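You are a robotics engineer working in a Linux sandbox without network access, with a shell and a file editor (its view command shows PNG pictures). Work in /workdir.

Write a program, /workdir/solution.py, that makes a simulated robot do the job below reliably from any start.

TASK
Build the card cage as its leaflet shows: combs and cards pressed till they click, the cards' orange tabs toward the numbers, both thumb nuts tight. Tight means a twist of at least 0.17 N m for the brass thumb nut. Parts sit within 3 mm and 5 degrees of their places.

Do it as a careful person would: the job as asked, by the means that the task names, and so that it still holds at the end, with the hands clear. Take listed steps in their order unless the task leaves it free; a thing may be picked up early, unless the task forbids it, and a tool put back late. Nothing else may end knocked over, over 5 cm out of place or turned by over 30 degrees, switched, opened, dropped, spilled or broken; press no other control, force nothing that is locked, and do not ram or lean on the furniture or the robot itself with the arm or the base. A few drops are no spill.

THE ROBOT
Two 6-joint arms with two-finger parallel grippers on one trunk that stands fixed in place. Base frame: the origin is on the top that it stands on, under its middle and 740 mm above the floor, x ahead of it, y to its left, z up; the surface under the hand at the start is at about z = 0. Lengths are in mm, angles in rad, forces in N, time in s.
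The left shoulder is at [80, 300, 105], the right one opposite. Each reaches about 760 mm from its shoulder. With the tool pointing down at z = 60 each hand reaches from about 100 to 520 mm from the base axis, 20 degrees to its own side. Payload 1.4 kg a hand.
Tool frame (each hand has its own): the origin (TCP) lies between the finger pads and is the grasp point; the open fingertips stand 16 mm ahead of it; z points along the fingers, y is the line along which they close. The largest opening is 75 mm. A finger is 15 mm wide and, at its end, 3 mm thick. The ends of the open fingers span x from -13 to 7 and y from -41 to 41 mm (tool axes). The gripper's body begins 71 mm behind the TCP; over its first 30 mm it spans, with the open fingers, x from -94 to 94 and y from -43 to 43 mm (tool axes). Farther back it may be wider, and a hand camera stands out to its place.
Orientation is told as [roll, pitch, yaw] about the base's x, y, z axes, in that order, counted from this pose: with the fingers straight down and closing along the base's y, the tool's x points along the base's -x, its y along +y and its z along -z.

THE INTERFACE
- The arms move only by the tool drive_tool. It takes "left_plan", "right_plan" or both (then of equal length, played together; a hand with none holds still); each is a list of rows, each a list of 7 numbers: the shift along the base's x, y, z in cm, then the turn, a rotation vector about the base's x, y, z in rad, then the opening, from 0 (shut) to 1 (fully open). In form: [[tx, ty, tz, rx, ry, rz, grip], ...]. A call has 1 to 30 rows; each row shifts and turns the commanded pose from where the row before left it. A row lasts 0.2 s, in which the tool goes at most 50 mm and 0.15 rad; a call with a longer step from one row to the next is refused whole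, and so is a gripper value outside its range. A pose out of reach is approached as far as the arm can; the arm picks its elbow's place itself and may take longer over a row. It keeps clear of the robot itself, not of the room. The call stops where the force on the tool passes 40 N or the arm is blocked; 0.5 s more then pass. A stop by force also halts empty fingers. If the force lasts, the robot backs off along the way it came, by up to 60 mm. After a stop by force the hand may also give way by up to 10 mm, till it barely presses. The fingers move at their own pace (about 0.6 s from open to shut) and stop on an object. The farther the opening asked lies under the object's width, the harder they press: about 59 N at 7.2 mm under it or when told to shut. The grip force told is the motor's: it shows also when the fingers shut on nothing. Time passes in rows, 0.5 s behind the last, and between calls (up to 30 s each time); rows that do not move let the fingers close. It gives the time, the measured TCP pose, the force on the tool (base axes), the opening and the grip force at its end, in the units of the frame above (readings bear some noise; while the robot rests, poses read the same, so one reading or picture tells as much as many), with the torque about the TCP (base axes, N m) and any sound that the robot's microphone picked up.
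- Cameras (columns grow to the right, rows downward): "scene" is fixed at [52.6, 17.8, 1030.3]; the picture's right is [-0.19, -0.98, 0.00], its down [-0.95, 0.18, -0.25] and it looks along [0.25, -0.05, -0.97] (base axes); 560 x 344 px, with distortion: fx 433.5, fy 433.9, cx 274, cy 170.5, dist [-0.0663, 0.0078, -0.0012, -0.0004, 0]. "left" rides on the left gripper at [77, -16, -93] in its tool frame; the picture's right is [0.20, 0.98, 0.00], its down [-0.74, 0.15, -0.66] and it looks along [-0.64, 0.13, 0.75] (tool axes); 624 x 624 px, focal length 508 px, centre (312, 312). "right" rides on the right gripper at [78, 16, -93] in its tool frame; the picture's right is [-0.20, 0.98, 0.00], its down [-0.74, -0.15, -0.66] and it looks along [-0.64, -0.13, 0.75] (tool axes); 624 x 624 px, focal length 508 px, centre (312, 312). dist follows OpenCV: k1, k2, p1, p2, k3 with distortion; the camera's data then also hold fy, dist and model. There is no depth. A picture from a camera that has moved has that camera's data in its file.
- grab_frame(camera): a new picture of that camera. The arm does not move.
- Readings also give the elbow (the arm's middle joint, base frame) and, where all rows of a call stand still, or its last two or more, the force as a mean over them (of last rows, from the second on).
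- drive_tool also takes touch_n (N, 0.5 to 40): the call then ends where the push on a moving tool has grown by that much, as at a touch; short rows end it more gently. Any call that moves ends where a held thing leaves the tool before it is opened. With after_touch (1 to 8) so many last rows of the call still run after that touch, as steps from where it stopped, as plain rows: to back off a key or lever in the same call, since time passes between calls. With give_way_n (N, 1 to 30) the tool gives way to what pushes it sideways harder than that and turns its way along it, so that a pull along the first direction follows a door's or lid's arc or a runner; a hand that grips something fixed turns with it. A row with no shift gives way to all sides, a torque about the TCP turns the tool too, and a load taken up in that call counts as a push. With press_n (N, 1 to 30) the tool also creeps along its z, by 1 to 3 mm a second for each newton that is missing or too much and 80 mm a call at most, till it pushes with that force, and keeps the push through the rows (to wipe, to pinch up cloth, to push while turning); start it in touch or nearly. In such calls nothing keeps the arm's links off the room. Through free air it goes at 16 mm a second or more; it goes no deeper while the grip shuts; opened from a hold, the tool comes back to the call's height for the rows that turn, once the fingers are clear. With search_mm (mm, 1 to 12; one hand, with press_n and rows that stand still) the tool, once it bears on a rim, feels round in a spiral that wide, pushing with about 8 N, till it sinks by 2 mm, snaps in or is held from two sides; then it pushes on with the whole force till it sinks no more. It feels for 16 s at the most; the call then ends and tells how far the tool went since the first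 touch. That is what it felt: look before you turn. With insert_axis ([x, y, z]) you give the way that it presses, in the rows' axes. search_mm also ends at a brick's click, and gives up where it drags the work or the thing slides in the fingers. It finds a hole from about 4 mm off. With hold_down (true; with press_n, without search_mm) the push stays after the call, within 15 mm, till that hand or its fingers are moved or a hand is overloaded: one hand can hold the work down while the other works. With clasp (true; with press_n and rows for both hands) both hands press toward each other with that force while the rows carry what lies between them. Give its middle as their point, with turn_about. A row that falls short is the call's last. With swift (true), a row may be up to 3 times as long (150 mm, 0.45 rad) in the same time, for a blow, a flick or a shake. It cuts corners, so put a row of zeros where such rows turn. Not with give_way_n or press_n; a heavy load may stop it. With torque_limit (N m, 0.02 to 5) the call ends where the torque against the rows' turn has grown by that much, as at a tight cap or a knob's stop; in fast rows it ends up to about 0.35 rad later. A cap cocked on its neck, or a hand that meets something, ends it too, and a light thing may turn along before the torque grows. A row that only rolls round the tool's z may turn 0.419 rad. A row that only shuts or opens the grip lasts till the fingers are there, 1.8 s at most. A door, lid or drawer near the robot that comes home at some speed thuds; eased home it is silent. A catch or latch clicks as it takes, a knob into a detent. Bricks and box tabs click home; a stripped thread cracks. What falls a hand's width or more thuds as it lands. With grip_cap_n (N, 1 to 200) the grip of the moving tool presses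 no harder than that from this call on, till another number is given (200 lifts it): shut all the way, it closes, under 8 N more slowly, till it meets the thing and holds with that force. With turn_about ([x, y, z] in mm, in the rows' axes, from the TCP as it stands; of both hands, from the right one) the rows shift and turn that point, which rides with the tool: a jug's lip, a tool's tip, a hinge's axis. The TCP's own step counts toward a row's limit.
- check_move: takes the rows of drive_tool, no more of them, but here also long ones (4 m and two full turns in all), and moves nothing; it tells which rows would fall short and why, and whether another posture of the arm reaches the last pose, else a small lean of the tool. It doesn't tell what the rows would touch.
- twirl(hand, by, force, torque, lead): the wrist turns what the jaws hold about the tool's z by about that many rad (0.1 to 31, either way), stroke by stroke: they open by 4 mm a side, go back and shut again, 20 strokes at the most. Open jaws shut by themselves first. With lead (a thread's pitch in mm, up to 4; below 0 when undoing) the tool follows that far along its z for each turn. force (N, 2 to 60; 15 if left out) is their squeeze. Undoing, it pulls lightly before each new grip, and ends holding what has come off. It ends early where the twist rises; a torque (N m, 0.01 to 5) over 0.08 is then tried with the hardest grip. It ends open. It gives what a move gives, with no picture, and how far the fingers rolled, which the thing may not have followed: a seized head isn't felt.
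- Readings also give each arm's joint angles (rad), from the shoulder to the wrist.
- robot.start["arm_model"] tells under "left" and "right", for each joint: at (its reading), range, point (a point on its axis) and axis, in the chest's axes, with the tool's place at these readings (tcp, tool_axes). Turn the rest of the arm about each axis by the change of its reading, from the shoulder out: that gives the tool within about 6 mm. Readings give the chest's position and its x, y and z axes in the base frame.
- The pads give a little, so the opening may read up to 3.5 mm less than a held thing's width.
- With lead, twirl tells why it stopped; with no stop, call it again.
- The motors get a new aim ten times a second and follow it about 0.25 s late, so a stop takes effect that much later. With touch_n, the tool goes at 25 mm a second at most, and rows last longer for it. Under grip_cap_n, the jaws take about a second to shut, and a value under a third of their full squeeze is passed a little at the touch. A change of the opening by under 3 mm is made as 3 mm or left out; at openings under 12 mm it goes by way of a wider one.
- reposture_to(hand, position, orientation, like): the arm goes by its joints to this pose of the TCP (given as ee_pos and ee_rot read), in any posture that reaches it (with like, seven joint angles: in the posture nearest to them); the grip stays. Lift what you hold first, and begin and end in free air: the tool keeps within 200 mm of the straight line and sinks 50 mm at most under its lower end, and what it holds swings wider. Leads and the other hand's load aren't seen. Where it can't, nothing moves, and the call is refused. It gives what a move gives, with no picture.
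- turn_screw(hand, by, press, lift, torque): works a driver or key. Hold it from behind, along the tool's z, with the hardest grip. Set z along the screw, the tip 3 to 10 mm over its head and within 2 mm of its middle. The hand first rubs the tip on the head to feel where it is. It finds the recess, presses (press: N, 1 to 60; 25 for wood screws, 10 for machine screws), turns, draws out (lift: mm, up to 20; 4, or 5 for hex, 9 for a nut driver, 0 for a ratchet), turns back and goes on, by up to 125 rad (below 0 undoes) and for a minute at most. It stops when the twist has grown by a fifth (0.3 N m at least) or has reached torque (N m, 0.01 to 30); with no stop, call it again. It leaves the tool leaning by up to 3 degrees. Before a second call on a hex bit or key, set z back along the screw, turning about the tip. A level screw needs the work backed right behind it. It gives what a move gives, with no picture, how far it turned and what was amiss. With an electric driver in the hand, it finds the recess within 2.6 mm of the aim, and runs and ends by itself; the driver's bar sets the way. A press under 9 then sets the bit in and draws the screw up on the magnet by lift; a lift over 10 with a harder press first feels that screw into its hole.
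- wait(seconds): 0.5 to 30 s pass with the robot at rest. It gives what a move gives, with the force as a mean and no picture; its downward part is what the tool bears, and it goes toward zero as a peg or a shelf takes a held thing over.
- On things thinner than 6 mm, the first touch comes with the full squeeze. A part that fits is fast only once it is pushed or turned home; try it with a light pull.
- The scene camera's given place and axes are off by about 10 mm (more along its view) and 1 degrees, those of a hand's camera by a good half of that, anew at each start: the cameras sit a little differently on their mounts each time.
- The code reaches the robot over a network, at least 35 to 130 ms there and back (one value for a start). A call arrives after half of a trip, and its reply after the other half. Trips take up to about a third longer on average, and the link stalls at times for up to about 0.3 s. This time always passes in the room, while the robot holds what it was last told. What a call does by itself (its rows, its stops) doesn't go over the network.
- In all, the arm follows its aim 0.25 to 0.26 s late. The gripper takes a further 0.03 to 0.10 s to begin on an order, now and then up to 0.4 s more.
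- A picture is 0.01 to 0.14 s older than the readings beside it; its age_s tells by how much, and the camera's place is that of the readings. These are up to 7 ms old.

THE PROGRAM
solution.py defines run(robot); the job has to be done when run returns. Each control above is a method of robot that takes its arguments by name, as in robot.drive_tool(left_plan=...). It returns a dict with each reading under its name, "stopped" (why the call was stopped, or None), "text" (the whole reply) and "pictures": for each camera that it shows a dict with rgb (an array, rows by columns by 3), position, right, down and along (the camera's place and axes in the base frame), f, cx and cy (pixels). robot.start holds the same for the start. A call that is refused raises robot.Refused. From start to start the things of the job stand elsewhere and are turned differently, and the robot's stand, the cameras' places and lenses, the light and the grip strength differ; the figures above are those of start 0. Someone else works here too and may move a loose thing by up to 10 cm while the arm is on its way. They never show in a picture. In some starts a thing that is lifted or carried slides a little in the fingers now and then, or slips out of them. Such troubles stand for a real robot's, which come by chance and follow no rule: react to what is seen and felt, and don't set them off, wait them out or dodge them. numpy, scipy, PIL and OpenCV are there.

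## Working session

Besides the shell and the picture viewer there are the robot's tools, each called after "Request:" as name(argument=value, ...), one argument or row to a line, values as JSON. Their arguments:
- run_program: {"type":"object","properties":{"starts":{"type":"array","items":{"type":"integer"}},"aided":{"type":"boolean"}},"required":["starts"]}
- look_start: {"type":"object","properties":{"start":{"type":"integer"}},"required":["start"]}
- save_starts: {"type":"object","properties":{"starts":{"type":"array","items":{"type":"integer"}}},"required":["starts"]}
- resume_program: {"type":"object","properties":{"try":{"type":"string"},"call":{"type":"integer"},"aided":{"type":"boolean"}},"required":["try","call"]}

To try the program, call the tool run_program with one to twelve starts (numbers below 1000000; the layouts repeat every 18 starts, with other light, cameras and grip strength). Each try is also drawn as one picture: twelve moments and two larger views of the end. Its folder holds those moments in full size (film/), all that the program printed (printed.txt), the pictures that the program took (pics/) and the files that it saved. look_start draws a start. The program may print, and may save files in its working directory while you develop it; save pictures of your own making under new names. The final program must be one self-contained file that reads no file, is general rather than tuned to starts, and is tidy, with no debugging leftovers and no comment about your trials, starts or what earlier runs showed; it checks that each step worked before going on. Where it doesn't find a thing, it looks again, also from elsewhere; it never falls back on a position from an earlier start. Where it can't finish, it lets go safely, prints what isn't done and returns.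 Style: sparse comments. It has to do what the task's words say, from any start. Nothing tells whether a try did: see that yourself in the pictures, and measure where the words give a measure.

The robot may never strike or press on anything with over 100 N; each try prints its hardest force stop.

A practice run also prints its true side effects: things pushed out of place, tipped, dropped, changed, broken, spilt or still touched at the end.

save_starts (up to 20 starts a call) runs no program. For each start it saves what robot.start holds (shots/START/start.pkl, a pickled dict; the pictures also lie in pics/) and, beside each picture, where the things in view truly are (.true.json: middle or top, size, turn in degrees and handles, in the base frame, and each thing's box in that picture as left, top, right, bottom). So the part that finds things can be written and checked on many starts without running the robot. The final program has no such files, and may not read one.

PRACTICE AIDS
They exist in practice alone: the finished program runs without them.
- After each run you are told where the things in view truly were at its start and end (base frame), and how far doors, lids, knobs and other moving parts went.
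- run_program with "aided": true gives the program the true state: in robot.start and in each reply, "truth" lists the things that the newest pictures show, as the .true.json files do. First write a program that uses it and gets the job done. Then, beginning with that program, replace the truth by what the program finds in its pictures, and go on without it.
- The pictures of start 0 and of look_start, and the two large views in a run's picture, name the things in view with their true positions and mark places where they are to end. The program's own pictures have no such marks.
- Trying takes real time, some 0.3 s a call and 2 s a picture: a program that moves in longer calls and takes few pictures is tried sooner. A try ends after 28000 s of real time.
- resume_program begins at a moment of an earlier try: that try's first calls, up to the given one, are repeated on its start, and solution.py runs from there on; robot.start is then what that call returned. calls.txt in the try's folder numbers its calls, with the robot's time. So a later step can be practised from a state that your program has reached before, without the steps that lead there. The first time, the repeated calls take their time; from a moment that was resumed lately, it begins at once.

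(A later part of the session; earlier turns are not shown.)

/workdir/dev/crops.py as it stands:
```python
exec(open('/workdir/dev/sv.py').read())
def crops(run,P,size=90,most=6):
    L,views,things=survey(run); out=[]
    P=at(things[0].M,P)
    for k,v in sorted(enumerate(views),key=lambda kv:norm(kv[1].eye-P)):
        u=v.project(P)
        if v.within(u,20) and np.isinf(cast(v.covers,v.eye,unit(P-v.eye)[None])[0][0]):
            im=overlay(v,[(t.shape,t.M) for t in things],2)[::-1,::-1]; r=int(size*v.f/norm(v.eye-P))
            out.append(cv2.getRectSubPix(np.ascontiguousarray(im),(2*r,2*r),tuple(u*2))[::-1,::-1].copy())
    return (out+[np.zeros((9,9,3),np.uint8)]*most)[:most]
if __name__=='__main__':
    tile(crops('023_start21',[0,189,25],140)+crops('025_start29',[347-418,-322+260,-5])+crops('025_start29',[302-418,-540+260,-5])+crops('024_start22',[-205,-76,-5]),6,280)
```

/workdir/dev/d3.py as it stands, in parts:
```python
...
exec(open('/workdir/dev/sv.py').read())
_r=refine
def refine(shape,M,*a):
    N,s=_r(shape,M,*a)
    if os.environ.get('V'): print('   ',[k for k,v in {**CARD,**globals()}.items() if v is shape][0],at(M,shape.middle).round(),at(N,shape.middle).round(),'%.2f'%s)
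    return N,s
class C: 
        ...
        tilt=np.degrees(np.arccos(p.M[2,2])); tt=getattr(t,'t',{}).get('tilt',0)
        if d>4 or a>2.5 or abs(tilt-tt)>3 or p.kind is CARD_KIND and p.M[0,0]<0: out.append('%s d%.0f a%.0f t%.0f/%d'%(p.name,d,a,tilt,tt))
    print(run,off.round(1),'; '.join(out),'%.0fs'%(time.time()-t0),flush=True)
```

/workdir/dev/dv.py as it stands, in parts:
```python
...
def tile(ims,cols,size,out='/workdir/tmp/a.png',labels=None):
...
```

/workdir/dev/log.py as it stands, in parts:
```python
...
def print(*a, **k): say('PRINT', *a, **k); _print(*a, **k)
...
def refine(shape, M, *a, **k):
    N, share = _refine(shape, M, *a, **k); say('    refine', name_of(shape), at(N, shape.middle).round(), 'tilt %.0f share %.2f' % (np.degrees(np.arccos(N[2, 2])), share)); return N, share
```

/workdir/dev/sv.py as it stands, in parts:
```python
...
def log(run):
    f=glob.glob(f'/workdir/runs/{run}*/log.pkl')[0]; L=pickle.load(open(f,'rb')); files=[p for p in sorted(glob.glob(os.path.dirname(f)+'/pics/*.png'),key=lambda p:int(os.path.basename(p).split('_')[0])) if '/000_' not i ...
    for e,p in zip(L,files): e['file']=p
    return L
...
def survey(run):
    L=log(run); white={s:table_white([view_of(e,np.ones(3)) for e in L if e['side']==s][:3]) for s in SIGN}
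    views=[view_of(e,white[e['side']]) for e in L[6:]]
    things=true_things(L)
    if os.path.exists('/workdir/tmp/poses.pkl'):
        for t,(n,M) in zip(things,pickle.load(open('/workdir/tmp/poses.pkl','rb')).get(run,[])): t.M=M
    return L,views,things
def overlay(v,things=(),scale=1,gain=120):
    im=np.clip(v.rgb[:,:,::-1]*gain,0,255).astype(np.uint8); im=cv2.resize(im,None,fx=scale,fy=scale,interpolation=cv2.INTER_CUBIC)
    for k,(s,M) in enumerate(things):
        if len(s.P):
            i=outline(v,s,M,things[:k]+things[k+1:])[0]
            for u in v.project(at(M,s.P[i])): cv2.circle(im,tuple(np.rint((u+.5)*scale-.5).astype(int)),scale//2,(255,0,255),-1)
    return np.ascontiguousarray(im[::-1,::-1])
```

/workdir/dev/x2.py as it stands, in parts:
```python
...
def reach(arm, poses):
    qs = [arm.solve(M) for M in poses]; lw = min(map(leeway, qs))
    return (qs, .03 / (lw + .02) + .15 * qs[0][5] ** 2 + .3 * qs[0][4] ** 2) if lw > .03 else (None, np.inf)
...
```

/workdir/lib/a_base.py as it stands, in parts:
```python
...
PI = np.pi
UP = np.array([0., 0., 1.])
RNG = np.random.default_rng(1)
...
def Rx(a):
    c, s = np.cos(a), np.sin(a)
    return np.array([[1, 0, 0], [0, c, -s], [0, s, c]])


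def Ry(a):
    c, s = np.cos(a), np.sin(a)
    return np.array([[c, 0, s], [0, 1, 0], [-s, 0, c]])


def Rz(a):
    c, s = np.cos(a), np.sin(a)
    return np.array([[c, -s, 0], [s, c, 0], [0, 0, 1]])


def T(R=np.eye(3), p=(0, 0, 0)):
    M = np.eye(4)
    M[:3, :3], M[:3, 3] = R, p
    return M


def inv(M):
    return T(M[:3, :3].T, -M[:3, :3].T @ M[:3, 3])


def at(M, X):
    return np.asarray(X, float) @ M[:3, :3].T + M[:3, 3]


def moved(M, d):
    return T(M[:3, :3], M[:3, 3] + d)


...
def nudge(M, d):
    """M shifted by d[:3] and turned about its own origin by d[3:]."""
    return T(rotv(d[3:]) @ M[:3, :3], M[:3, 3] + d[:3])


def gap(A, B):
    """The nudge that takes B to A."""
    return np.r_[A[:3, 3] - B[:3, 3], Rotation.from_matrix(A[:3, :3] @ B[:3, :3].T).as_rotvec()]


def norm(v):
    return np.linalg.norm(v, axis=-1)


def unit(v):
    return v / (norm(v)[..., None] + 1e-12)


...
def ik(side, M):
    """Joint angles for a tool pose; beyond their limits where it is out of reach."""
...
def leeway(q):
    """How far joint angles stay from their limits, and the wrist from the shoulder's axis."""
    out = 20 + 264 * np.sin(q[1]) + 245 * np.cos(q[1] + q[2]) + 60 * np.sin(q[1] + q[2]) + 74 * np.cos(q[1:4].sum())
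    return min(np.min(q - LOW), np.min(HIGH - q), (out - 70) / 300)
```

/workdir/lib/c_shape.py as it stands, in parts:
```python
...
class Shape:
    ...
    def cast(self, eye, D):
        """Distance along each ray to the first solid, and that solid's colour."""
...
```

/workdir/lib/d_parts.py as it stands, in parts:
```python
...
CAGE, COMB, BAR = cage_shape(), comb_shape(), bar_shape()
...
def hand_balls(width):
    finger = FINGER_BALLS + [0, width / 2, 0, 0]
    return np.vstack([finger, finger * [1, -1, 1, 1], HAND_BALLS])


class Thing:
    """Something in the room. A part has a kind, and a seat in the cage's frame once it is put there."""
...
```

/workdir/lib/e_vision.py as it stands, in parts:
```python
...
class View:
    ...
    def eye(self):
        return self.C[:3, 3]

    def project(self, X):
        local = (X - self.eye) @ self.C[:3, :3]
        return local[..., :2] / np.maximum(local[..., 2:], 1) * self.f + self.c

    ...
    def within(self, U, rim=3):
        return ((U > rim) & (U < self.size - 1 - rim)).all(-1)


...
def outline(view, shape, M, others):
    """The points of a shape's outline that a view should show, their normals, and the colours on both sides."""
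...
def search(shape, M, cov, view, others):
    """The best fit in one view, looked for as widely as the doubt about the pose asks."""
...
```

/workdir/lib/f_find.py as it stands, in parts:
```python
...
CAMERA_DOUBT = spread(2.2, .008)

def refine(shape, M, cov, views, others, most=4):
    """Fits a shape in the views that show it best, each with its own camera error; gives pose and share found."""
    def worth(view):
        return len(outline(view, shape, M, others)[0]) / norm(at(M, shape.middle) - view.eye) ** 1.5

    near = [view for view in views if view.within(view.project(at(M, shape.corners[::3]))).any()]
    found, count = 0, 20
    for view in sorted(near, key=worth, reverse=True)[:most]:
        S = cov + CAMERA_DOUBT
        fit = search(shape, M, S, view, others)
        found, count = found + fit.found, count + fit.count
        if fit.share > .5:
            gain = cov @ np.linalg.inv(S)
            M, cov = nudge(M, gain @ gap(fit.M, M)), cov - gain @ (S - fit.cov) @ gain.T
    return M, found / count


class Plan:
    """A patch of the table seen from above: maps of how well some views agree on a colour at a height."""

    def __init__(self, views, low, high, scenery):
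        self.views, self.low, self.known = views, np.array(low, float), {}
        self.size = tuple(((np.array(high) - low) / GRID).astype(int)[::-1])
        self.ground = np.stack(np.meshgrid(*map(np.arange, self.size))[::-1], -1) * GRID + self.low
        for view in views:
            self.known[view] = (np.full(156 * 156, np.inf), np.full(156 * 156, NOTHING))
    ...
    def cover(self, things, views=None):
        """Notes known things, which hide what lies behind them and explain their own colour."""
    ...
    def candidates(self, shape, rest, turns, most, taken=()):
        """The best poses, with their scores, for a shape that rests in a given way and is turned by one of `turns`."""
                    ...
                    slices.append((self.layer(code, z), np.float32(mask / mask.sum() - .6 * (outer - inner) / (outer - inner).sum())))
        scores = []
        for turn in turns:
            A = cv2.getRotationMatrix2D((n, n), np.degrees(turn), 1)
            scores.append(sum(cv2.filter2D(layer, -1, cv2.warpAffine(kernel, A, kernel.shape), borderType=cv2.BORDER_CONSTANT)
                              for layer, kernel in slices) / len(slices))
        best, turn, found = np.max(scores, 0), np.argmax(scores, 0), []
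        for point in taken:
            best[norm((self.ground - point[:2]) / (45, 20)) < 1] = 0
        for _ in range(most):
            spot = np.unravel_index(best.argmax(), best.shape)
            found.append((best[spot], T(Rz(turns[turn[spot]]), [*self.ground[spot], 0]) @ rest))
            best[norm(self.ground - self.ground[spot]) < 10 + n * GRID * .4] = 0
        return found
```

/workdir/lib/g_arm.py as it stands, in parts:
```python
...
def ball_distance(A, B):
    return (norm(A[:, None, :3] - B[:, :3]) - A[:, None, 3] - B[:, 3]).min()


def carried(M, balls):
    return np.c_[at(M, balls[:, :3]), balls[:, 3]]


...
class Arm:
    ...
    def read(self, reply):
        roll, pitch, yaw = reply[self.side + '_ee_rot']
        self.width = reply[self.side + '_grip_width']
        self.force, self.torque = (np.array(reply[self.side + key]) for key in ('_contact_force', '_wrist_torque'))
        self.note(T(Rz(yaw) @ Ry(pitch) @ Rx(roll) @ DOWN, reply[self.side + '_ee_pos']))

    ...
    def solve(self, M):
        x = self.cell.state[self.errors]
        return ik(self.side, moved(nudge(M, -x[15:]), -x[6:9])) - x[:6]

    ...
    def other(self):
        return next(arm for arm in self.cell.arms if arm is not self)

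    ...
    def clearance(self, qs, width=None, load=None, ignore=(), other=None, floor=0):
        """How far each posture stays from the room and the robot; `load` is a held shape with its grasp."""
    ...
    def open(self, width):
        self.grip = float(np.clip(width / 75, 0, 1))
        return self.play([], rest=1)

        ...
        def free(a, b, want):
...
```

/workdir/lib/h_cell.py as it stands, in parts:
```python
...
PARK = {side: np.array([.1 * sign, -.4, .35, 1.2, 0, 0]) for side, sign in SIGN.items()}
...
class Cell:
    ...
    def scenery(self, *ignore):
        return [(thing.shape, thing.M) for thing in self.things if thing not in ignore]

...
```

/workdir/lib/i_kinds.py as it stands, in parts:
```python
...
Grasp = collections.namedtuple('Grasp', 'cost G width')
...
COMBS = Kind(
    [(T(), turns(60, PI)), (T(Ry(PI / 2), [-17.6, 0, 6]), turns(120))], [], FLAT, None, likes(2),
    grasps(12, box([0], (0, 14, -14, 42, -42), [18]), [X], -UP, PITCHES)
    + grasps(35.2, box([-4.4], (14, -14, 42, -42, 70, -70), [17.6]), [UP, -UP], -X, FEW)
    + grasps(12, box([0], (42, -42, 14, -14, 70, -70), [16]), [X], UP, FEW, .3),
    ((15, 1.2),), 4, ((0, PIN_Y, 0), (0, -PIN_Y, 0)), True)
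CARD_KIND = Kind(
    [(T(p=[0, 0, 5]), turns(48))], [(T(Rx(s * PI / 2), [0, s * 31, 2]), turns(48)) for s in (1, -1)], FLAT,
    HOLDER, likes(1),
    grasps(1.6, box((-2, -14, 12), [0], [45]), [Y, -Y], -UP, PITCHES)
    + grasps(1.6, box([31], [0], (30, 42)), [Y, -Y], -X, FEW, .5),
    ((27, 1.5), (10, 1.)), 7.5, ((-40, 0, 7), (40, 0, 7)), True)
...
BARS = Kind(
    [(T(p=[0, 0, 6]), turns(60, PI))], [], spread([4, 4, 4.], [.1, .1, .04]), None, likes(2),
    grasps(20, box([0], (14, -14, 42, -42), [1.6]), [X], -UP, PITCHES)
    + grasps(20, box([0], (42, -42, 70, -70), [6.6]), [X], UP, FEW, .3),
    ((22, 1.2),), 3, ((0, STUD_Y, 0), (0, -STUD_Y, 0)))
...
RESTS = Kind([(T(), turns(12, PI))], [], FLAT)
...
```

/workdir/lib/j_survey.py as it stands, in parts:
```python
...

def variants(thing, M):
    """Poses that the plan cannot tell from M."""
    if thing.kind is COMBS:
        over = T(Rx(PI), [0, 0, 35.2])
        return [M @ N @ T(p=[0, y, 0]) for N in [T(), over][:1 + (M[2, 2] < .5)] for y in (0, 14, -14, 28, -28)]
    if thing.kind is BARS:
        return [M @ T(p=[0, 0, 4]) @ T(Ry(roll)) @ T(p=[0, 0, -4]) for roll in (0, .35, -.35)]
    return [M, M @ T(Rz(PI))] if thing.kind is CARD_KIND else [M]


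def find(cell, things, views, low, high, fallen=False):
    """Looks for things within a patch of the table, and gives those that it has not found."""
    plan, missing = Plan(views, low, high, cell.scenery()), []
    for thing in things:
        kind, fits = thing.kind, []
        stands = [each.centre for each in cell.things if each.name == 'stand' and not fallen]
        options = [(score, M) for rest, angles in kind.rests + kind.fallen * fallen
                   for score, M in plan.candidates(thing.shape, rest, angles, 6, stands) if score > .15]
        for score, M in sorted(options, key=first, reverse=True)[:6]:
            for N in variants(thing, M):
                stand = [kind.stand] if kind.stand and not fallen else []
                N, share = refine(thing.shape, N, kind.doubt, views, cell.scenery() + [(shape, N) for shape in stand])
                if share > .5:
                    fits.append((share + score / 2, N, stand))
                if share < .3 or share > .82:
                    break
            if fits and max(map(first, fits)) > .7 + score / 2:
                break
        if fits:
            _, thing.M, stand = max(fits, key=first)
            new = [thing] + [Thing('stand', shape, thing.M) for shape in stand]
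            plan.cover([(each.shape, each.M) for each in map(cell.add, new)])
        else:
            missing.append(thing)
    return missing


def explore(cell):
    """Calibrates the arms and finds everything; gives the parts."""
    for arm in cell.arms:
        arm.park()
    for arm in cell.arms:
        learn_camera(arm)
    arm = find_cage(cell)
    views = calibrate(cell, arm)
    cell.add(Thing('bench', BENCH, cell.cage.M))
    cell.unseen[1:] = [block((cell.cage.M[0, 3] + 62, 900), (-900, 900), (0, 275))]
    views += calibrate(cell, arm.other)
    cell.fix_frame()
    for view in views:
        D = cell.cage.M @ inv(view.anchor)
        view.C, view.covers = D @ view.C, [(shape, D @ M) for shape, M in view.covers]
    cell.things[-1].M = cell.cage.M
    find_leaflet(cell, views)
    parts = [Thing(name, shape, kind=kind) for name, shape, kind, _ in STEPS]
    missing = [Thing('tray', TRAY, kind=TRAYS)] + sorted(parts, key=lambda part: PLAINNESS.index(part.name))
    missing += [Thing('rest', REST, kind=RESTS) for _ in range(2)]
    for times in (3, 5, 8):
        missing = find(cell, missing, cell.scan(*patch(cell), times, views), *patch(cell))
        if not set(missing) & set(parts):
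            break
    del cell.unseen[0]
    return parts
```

View /workdir/tmp/a.png

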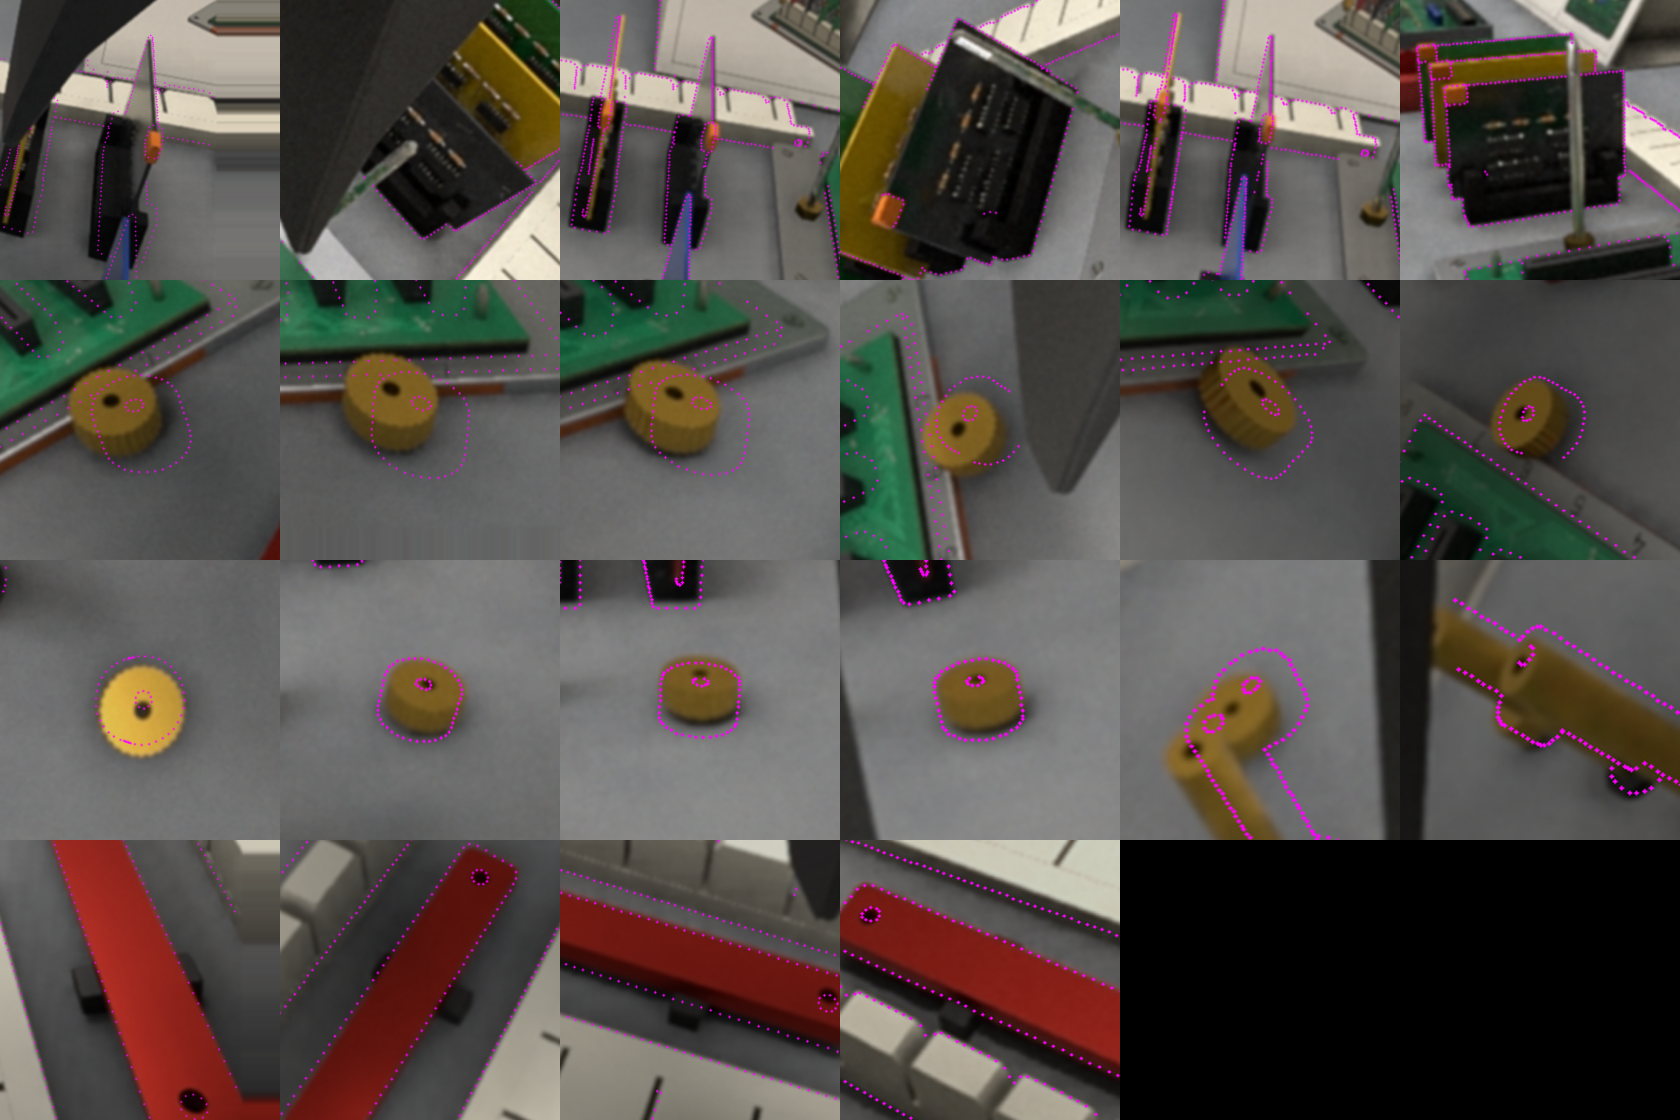

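```bash
cd /workdir && python3 - <<'E'
def sub(f,a,b):
    s=open(f).read(); assert a in s,(f,a); open(f,'w').write(s.replace(a,b))
s=open('lib/f_find.py').read()
a=s.index('def refine('); b=s.index('class Plan')
s=s[:a]+'''def refine(shape, M, cov, views, others):
    """Fits a shape in the views that show it best, each with its own camera error; gives pose and share found."""
    def worth(view):
        U = view.project(at(M, shape.P[outline(view, shape, M, others)[0]]))
        return len(U) * np.linalg.det(np.cov(U.T) + np.eye(2)) ** .3 if len(U) > 8 else 0

    near = [view for view in views if view.within(view.project(at(M, shape.corners[::3]))).any()]
    fits = []
    for view in sorted(near, key=worth, reverse=True)[:5]:
        S = cov + CAMERA_DOUBT
        fits.append(fit := search(shape, M, S, view, others))
        if fit.share > .5:
            gain = cov @ np.linalg.inv(S)
            M, cov = nudge(M, gain @ gap(fit.M, M)), cov - gain @ (S - fit.cov) @ gain.T
    fits = sorted(fits, key=lambda fit: fit.count / 2 - fit.found)[:3]
    return M, sum(fit.found for fit in fits) / (sum(fit.count for fit in fits) + 20)


'''+s[b:]
open('lib/f_find.py','w').write(s)
sub('lib/j_survey.py',"if share > .5:\n                    fits","if share > .55:\n                    fits")
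sub('lib/f_find.py',"(45, 20)) < 1]","(55, 26)) < 1]")
sub('lib/j_survey.py',"if each.name == 'stand' and not fallen]","if each.name == 'stand' and kind is RESTS]")
sub('dev/d3.py',"    c=C();","    if run>='025': views=views[11:]\n    c=C();")
sub('dev/d3.py',"if d>4 or","if d>6 or")
E
(python3 dev/d3.py 025_start20 025_start28 025_start39 025_start29 023_start19 023_start21 023_start26 > /tmp/o1 2>&1 & python3 dev/d3.py 023_start29 024_start22 024_start23 024_start27 024_start31 024_start32 024_start33 024_start35 > /tmp/o2 2>&1; wait; cat /tmp/o1 /tmp/o2)
```

```text
025_start20 [-0.6 -0.4 -0.5] tray [-12 429]; bar d2 a3 t3/3; comb d15 a1 t90/0; rest [-201   99]; rest [-210 -103] 69s
025_start28 [-0.1 -0.5 -0.5] tray [ -9 428]; NO rest; NO rest 43s
025_start39 [-0.9 -0.2 -0.2] tray [-16 428]; bar d2 a2 t12/17; NO pillar; NO nut; rest [-203   97]; NO rest 33s
025_start29 [-0.4 -0.1  0.3] tray [-24 428]; bar d2 a3 t29/3; NO nut; rest [-202  -77]; NO rest 28s
023_start19 [-0.   0.6  0.2] tray [-20 429]; bar d2 a0 t11/28; comb d17 a0 t91/0; rest [-205  -75]; rest [-205   96] 34s
023_start21 [-0.2  0.1  0.4] tray [-21 428]; bar d3 a1 t14/17; white card d2 a3 t1/0; rest [-205   93]; NO rest 23s
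023_start26 [0.  0.1 0.3] tray [-20 427]; rest [-107  -27]; rest [-114   14] 34s
023_start29 [0.1 0.3 0.3] tray [-22 429]; NO nut; rest [-204  -77]; NO rest 30s
024_start22 [-0.   0.5  0.4] tray [-20 427]; bar d4 a0 t10/0; rest [-158   -6]; rest [-159  -51] 29s
024_start23 [-0.2  0.2  0.4] tray [-19 428]; rest [-205  -76]; rest [-33 323] 40s
024_start27 [-0.1  0.1  0.4] tray [-19 427]; rest [-204   96]; rest [-204  -77] 38s
024_start31 [ 0.1  0.4 -0.6] tray [-22 429]; white card d1 a5 t1/0; NO rest; NO rest 29s
024_start32 [-0.1 -0.1  0.2] tray [-19 426]; rest [-204  -76]; NO rest 28s
024_start33 [-0.1  0.1 -0. ] tray [-20 427]; rest [-204  -75]; rest [-204   95] 26s
024_start35 [0.  0.1 0.3] tray [-19 427]; nut d1 a0 t1/8; rest [-205  -76]; rest [-204   95] 38s
```

```bash
cd /workdir && cat > /tmp/v2.py <<'E'
__name__='x'
exec(open('/workdir/dev/crops.py').read())
def crops2(run,M,P,size=70,most=6):
    L,views,things=survey(run); out=[]
    if run>='025': views=views[11:]
    P=at(things[0].M,P)
    for k,v in sorted(enumerate(views),key=lambda kv:norm(kv[1].eye-P)):
        u=v.project(P)
        if v.within(u,20) and np.isinf(cast(v.covers,v.eye,unit(P-v.eye)[None])[0][0]):
            im=overlay(v,[],2,150)[::-1,::-1]; r=int(size*v.f/norm(v.eye-P))
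            out.append(cv2.getRectSubPix(np.ascontiguousarray(im),(2*r,2*r),tuple(u*2))[::-1,::-1].copy())
    return (out+[np.zeros((9,9,3),np.uint8)]*most)[:most]
tile(crops2('023_start19',0,[-230,12+110,-5])+crops2('023_start19',0,[-230,12-110,-5])+crops2('023_start21',0,[-222-20,44+110,-5])+crops2('025_start29',0,[-183+50,16-100,-5]),6,260)
E
python3 /tmp/v2.py
```

```text
(no output)
```

View /workdir/tmp/a.png

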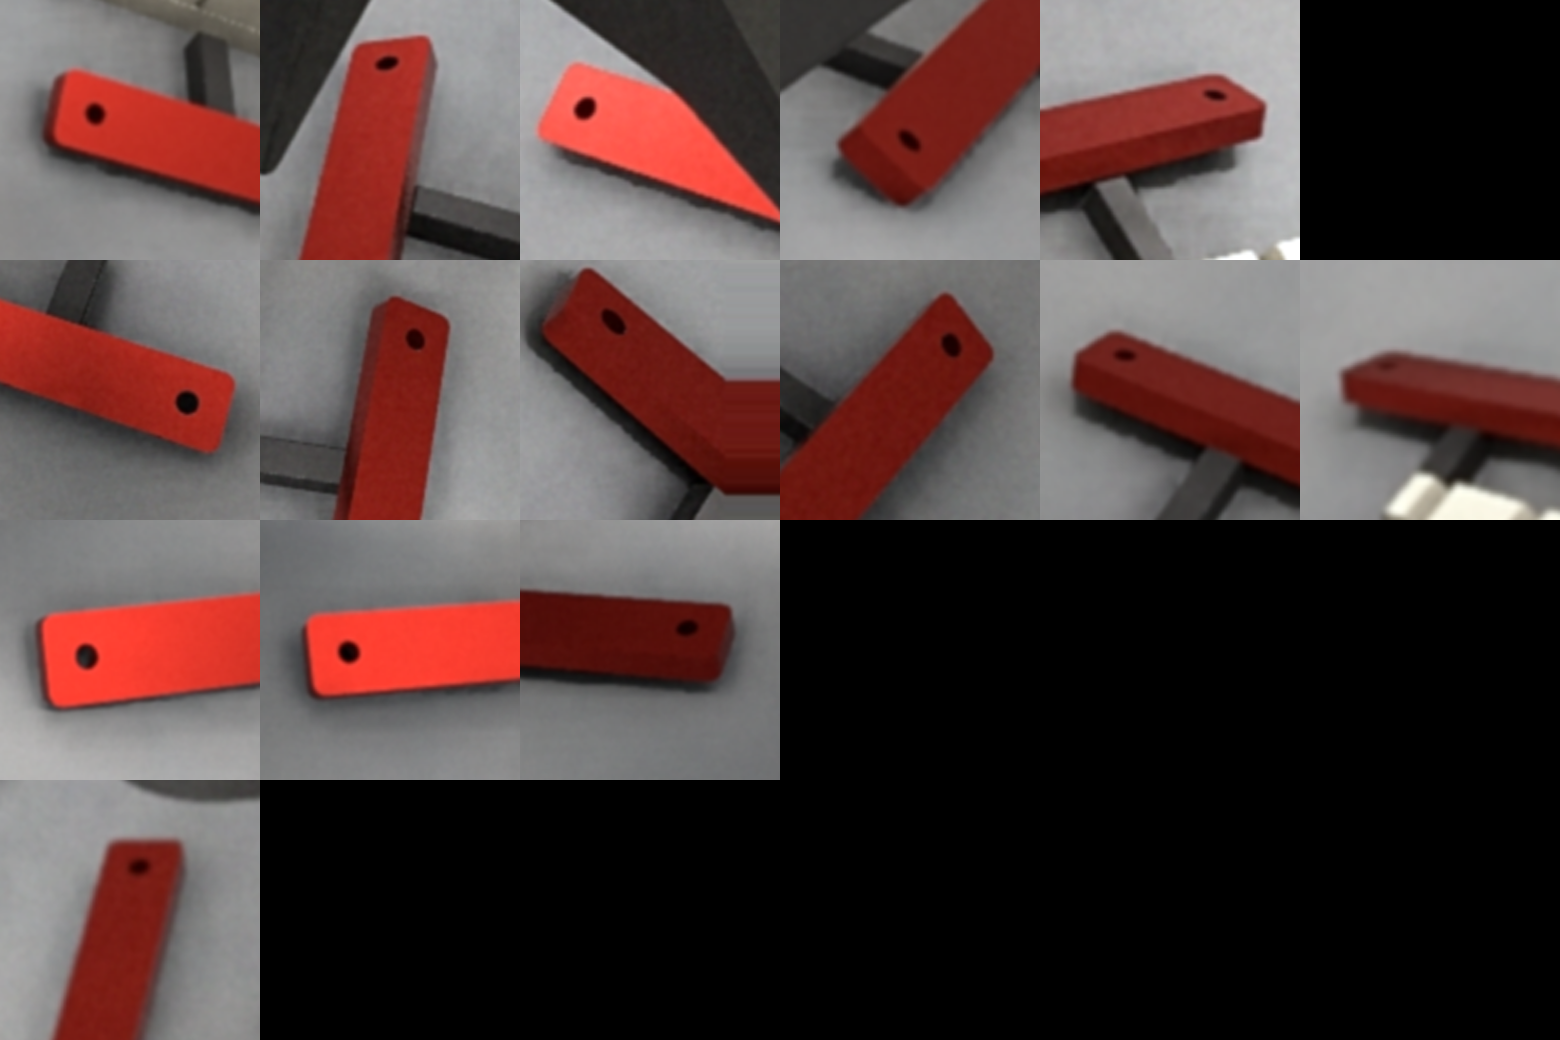

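```bash
cd /workdir && python3 - <<'E'
def sub(f,a,b):
    s=open(f).read(); assert a in s,(f,a); open(f,'w').write(s.replace(a,b))
sub('lib/f_find.py','''    fits = sorted(fits, key=lambda fit: fit.count / 2 - fit.found)[:3]
    return M, sum(fit.found for fit in fits) / (sum(fit.count for fit in fits) + 20)
''','''    shares = sorted(fit.found / (fit.count + 3) for fit in fits) or [0]
    return np.average(shares, weights=np.linspace(1, 2, len(shares))), M
''')
sub('lib/f_find.py','gives pose and share found','gives share found and pose')
sub('lib/f_find.py','reverse=True)[:5]:\n        S = cov + CAMERA_DOUBT\n','reverse=True)[:6]:\n        if fits and worth(view) == 0:\n            break\n        S = cov + CAMERA_DOUBT\n')
s=open('lib/j_survey.py').read()
a=s.index('def variants('); b=s.index('def explore')
s=s[:a]+'''def variants(thing, M):
    """Poses that are easily mistaken for M."""
    if thing.kind is COMBS:
        over = [M @ T(Rx(PI), [0, 0, 35.2])] if M[2, 2] < .5 else []
        return [M @ T(p=[0, y, 0]) for y in (14, -14, 28, -28)] + over
    if thing.kind is BARS:
        level = T(Rz(np.arctan2(-M[0, 1], M[1, 1])), at(M, BAR.middle))
        return [level @ T(Ry(roll)) @ T(p=-BAR.middle) for roll in (0, .25, -.25, .5, -.5)]
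    return [M @ T(Rz(PI))] if thing.kind is CARD_KIND else []


def find(cell, things, views, low, high, fallen=False):
    """Looks for things within a patch of the table, and gives those that it has not found."""
    plan, missing = Plan(views, low, high, cell.scenery()), []
    for thing in things:
        kind = thing.kind
        stand = [kind.stand] if kind.stand and not fallen else []
        taken = [each.centre for each in cell.things if each.name == 'stand' and kind is RESTS]

        def tried(M):
            return refine(thing.shape, M, kind.doubt, views, cell.scenery() + [(shape, M) for shape in stand])

        options = [option for rest, angles in kind.rests + kind.fallen * fallen
                   for option in plan.candidates(thing.shape, rest, angles, 3, taken)]
        fits = [tried(M) for score, M in options if score > max(.15, .65 * max(map(first, options)))]
        for share, M in sorted(fits, key=first, reverse=True)[:1 + (kind is COMBS)]:
            fits += map(tried, variants(thing, M) if share > .25 else [])
        share, M = max(fits, key=first, default=(0, None))
        if share > (.6 if kind is RESTS else .47):
            thing.M = M
            new = [thing] + [Thing('stand', shape, M) for shape in stand]
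            plan.cover([(each.shape, each.M) for each in map(cell.add, new)])
        else:
            missing.append(thing)
    return missing


'''+s[b:]
open('lib/j_survey.py','w').write(s)
sub('dev/log.py','N, share = _refine','share, N = _refine')
sub('dev/log.py','return N, share','return share, N')
sub('dev/d3.py','N,s=_r','s,N=_r'); sub('dev/d3.py','return N,s','SH.append((shape,s,N)); return s,N'); sub('dev/d3.py','_r=refine','_r=refine; SH=[]')
sub('dev/d3.py',"    print(run,off","    out.append('low '+' '.join('%s%.2f'%(p.name[:3],s) for p in parts for sh,s,N in SH if N is p.M and s<.65))\n    print(run,off")
E
(python3 dev/d3.py 025_start20 025_start28 025_start39 025_start29 023_start19 023_start21 023_start26 > /tmp/o1 2>&1 & python3 dev/d3.py 023_start29 024_start22 024_start23 024_start27 024_start31 024_start32 024_start33 024_start35 > /tmp/o2 2>&1; wait; cat /tmp/o1 /tmp/o2 | sed -E 's/tray[^;]*;//; s/\[[^]]*\.[^]]*\]//') &
cat > lib/k_plan.py <<'E'
# ---------------------------------------------------------------- planning holds

# An arm with its tool's pose G in a part's frame; `spare` is how much wider than the part the fingers open.
Hold = collections.namedtuple('Hold', 'cost arm G width spare')
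APPROACH, LIFT, HAND_OVER = 45, 40, 3.


def back(tool, by):
    return moved(tool, -by * tool[:3, 2])


def ease(arm, poses, least=.03):
    """The cost and the postures of some tool poses; None if one is out of reach."""
    qs = []
    for M in poses:
        qs.append(arm.solve(M))
        if leeway(qs[-1]) < least:
            return None
    return .03 / (min(map(leeway, qs)) + .02) + .1 * qs[0][5] ** 2 + .3 * qs[0][4] ** 2, qs


def best_hold(arm, part, M, grasp, rise, spares):
    """The best way for an arm to hold a part at M by a grasp, under any of the part's likenesses; or None."""
    options, best, parked = [], None, (PARK[arm.other.side], 75)
    for like in part.kind.likes:
        tool = M @ like @ grasp.G
        if tool[2, 2] < -.3 and (way := ease(arm, [tool, moved(tool, rise * UP), back(tool, APPROACH)])):
            options.append((*way, like @ grasp.G))
    for cost, qs, G in sorted(options, key=first):
        qs += [(qs[0] + qs[2]) / 2]
        for spare in spares:
            if best and best.cost <= cost + tightness(spare / 2 + 1):
                break
            balls = carried(M @ G, hand_balls(grasp.width + spare))
            if (balls[:, 2] - balls[:, 3]).min() > .2:
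                room = arm.clearance(qs, grasp.width + spare, ignore=[part], other=parked, floor=-20).min()
                total = cost + tightness(min(room, spare / 2 + 1))
                if room > 1 and (not best or total < best.cost):
                    best = Hold(total, arm, G, grasp.width, spare)
    return best and best._replace(cost=best.cost + grasp.cost)


def tightness(room):
    return 4 / max(room, .1) ** 1.2


def rise(cell, part):
    """How far a part has to be lifted to be free."""
    within = (np.abs(at(inv(cell.cage.M), part.centre)[:2]) < (50, 135)).all()
    return max(LIFT, part.kind.stages[0][0] + 8) if within else LIFT


def ways_to_take(cell, part):
    holds = (best_hold(arm, part, part.M, grasp, rise(cell, part), (24, 14, 8))
             for arm in cell.arms for grasp in part.kind.grasps)
    return [(hold, grasp) for hold, grasp in zip(holds, part.kind.grasps * 2) if hold]


@functools.cache
def meeting_poses(side):
    places = RNG.uniform((170, -150, 150), (340, 150, 320), (8000, 3))
    return [M for M in map(T, Rotation.random(8000, RNG).as_matrix(), places) if leeway(ik(side, M)) > .12]


def meeting(part, giver, taker):
    """A posture of the giver in which the other arm can take a part over, and that arm's hold; or None."""
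    def hand(hold, G, away):
        return carried(back(G, away), hand_balls(hold.width + 20))

    def apart(G, stages):
        return min(ball_distance(hand(giver, giver.G, a), hand(taker, G, b)) for a, b in stages)

    options = [(apart(G, [(0, 0)]), G) for G in (like @ taker.G for like in part.kind.likes)]
    for room, G in sorted(options, key=first, reverse=True)[:2]:
        if room < 4 or apart(G, [(0, 20), (0, APPROACH), (20, 0), (APPROACH, 0)]) < 4:
            continue
        step = inv(giver.G) @ G
        ranked = [(min(leeway(ik(giver.arm.side, M)), leeway(ik(taker.arm.side, M @ step))), M)
                  for M in meeting_poses(giver.arm.side)]
        for _, M in sorted(ranked, key=first, reverse=True)[:15]:
            mine, theirs = (ease(hold.arm, [N, back(N, APPROACH)], .1) for hold, N in ((giver, M), (taker, M @ step)))
            if not mine or not theirs:
                continue
            a, b = mine[1][0], theirs[1][0]
            alone = giver.arm.clearance(mine[1], giver.width, (part.shape, giver.G), [part], (PARK[taker.arm.side], 75))
            rooms = [taker.arm.clearance(theirs[1], taker.width + 20, None, [part], (a, giver.width), 60).min(),
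                     giver.arm.clearance(mine[1], giver.width + 20, None, [part], (b, taker.width), 60).min()]
            if alone.min() > 20 and min(rooms) > 3:
                return a, taker._replace(G=G, spare=20)
    return None


def plan(cell, part, goal, rising):
    """The cheapest way of a part to a pose: its cost, the first hold, the first hand-over if there is one,
    and the last hold. None if there is no way."""
    def ending(arm, grasp):
        return best_hold(arm, part, goal, grasp, rising, (12, 7))

    holder, kind = cell.holder(part), part.kind
    if holder:
        starts = [(Hold(0, holder, holder.G, holder.hold.width, 12), Grasp(0, holder.G, holder.hold.width))]
    else:
        starts = sorted(ways_to_take(cell, part), key=lambda start: start[0].cost)
    ways = [(hold.cost / 2 + end.cost, [hold, end]) for hold, grasp in starts if (end := ending(hold.arm, grasp))]
    if starts and min(map(first, ways), default=np.inf) > HAND_OVER:
        starts = [hold for hold, _ in starts]
        ends = sorted(filter(None, (ending(arm, grasp) for arm in cell.arms for grasp in kind.grasps)), key=first)
        ways += [(a.cost / 2 + HAND_OVER + b.cost, [a, b, b]) for a in starts for b in ends if a.arm is not b.arm]
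        for arm in cell.arms:
            ways += [(a.cost / 2 + 2 * HAND_OVER + grasp.cost + b.cost, [a, Hold(0, arm.other, grasp.G, grasp.width, 20), b, b])
                     for a in [a for a in starts if a.arm is arm][:12] for grasp in kind.grasps
                     for b in [b for b in ends if b.arm is arm][:12]]
    known = {}

    def met(a, b):
        key = a.arm, id(a.G), id(b.G)
        if key not in known:
            known[key] = meeting(part, a, b)
        return known[key]

    for cost, holds in sorted(ways, key=first):
        if all(met(a, b) for a, b in zip(holds[:-2], holds[1:])):
            return cost, holds[0], met(*holds[:2]) if len(holds) > 2 else None, holds[-1]
    return None


E
wait
```

```text
025_start20   bar d1 a3 t3/3; rest [-201   99]; rest [-204 -152]; low  49s
025_start28   rest [-120   68]; NO rest; low  49s
025_start39   bar d0 a2 t13/17; NO pillar; rest [-203   97]; NO rest; low  35s
025_start29   bar d3 a3 t3/3; NO nut; rest [-202  -77]; rest [-238  112]; low  41s
023_start19   rest [-205  -76]; rest [-205   95]; low  46s
023_start21   white card d3 a3 t1/0; rest [-205   94]; NO rest; low  43s
023_start26   NO rest; NO rest; low  44s
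023_start29   rest [-204  -77]; NO rest; low nut0.52 51s
024_start22   bar d4 a0 t9/0; NO rest; NO rest; low  45s
024_start23   rest [-205  -76]; NO rest; low  47s
024_start27   rest [-204  -77]; rest [-204   96]; low  49s
024_start31   white card d1 a5 t1/0; NO rest; NO rest; low  44s
024_start32   rest [-204  -76]; rest [-107   60]; low  48s
024_start33   rest [-204  -75]; rest [-205   96]; low nut0.62 39s
024_start35   nut d1 a0 t1/8; rest [-205  -76]; NO rest; low  41s
```

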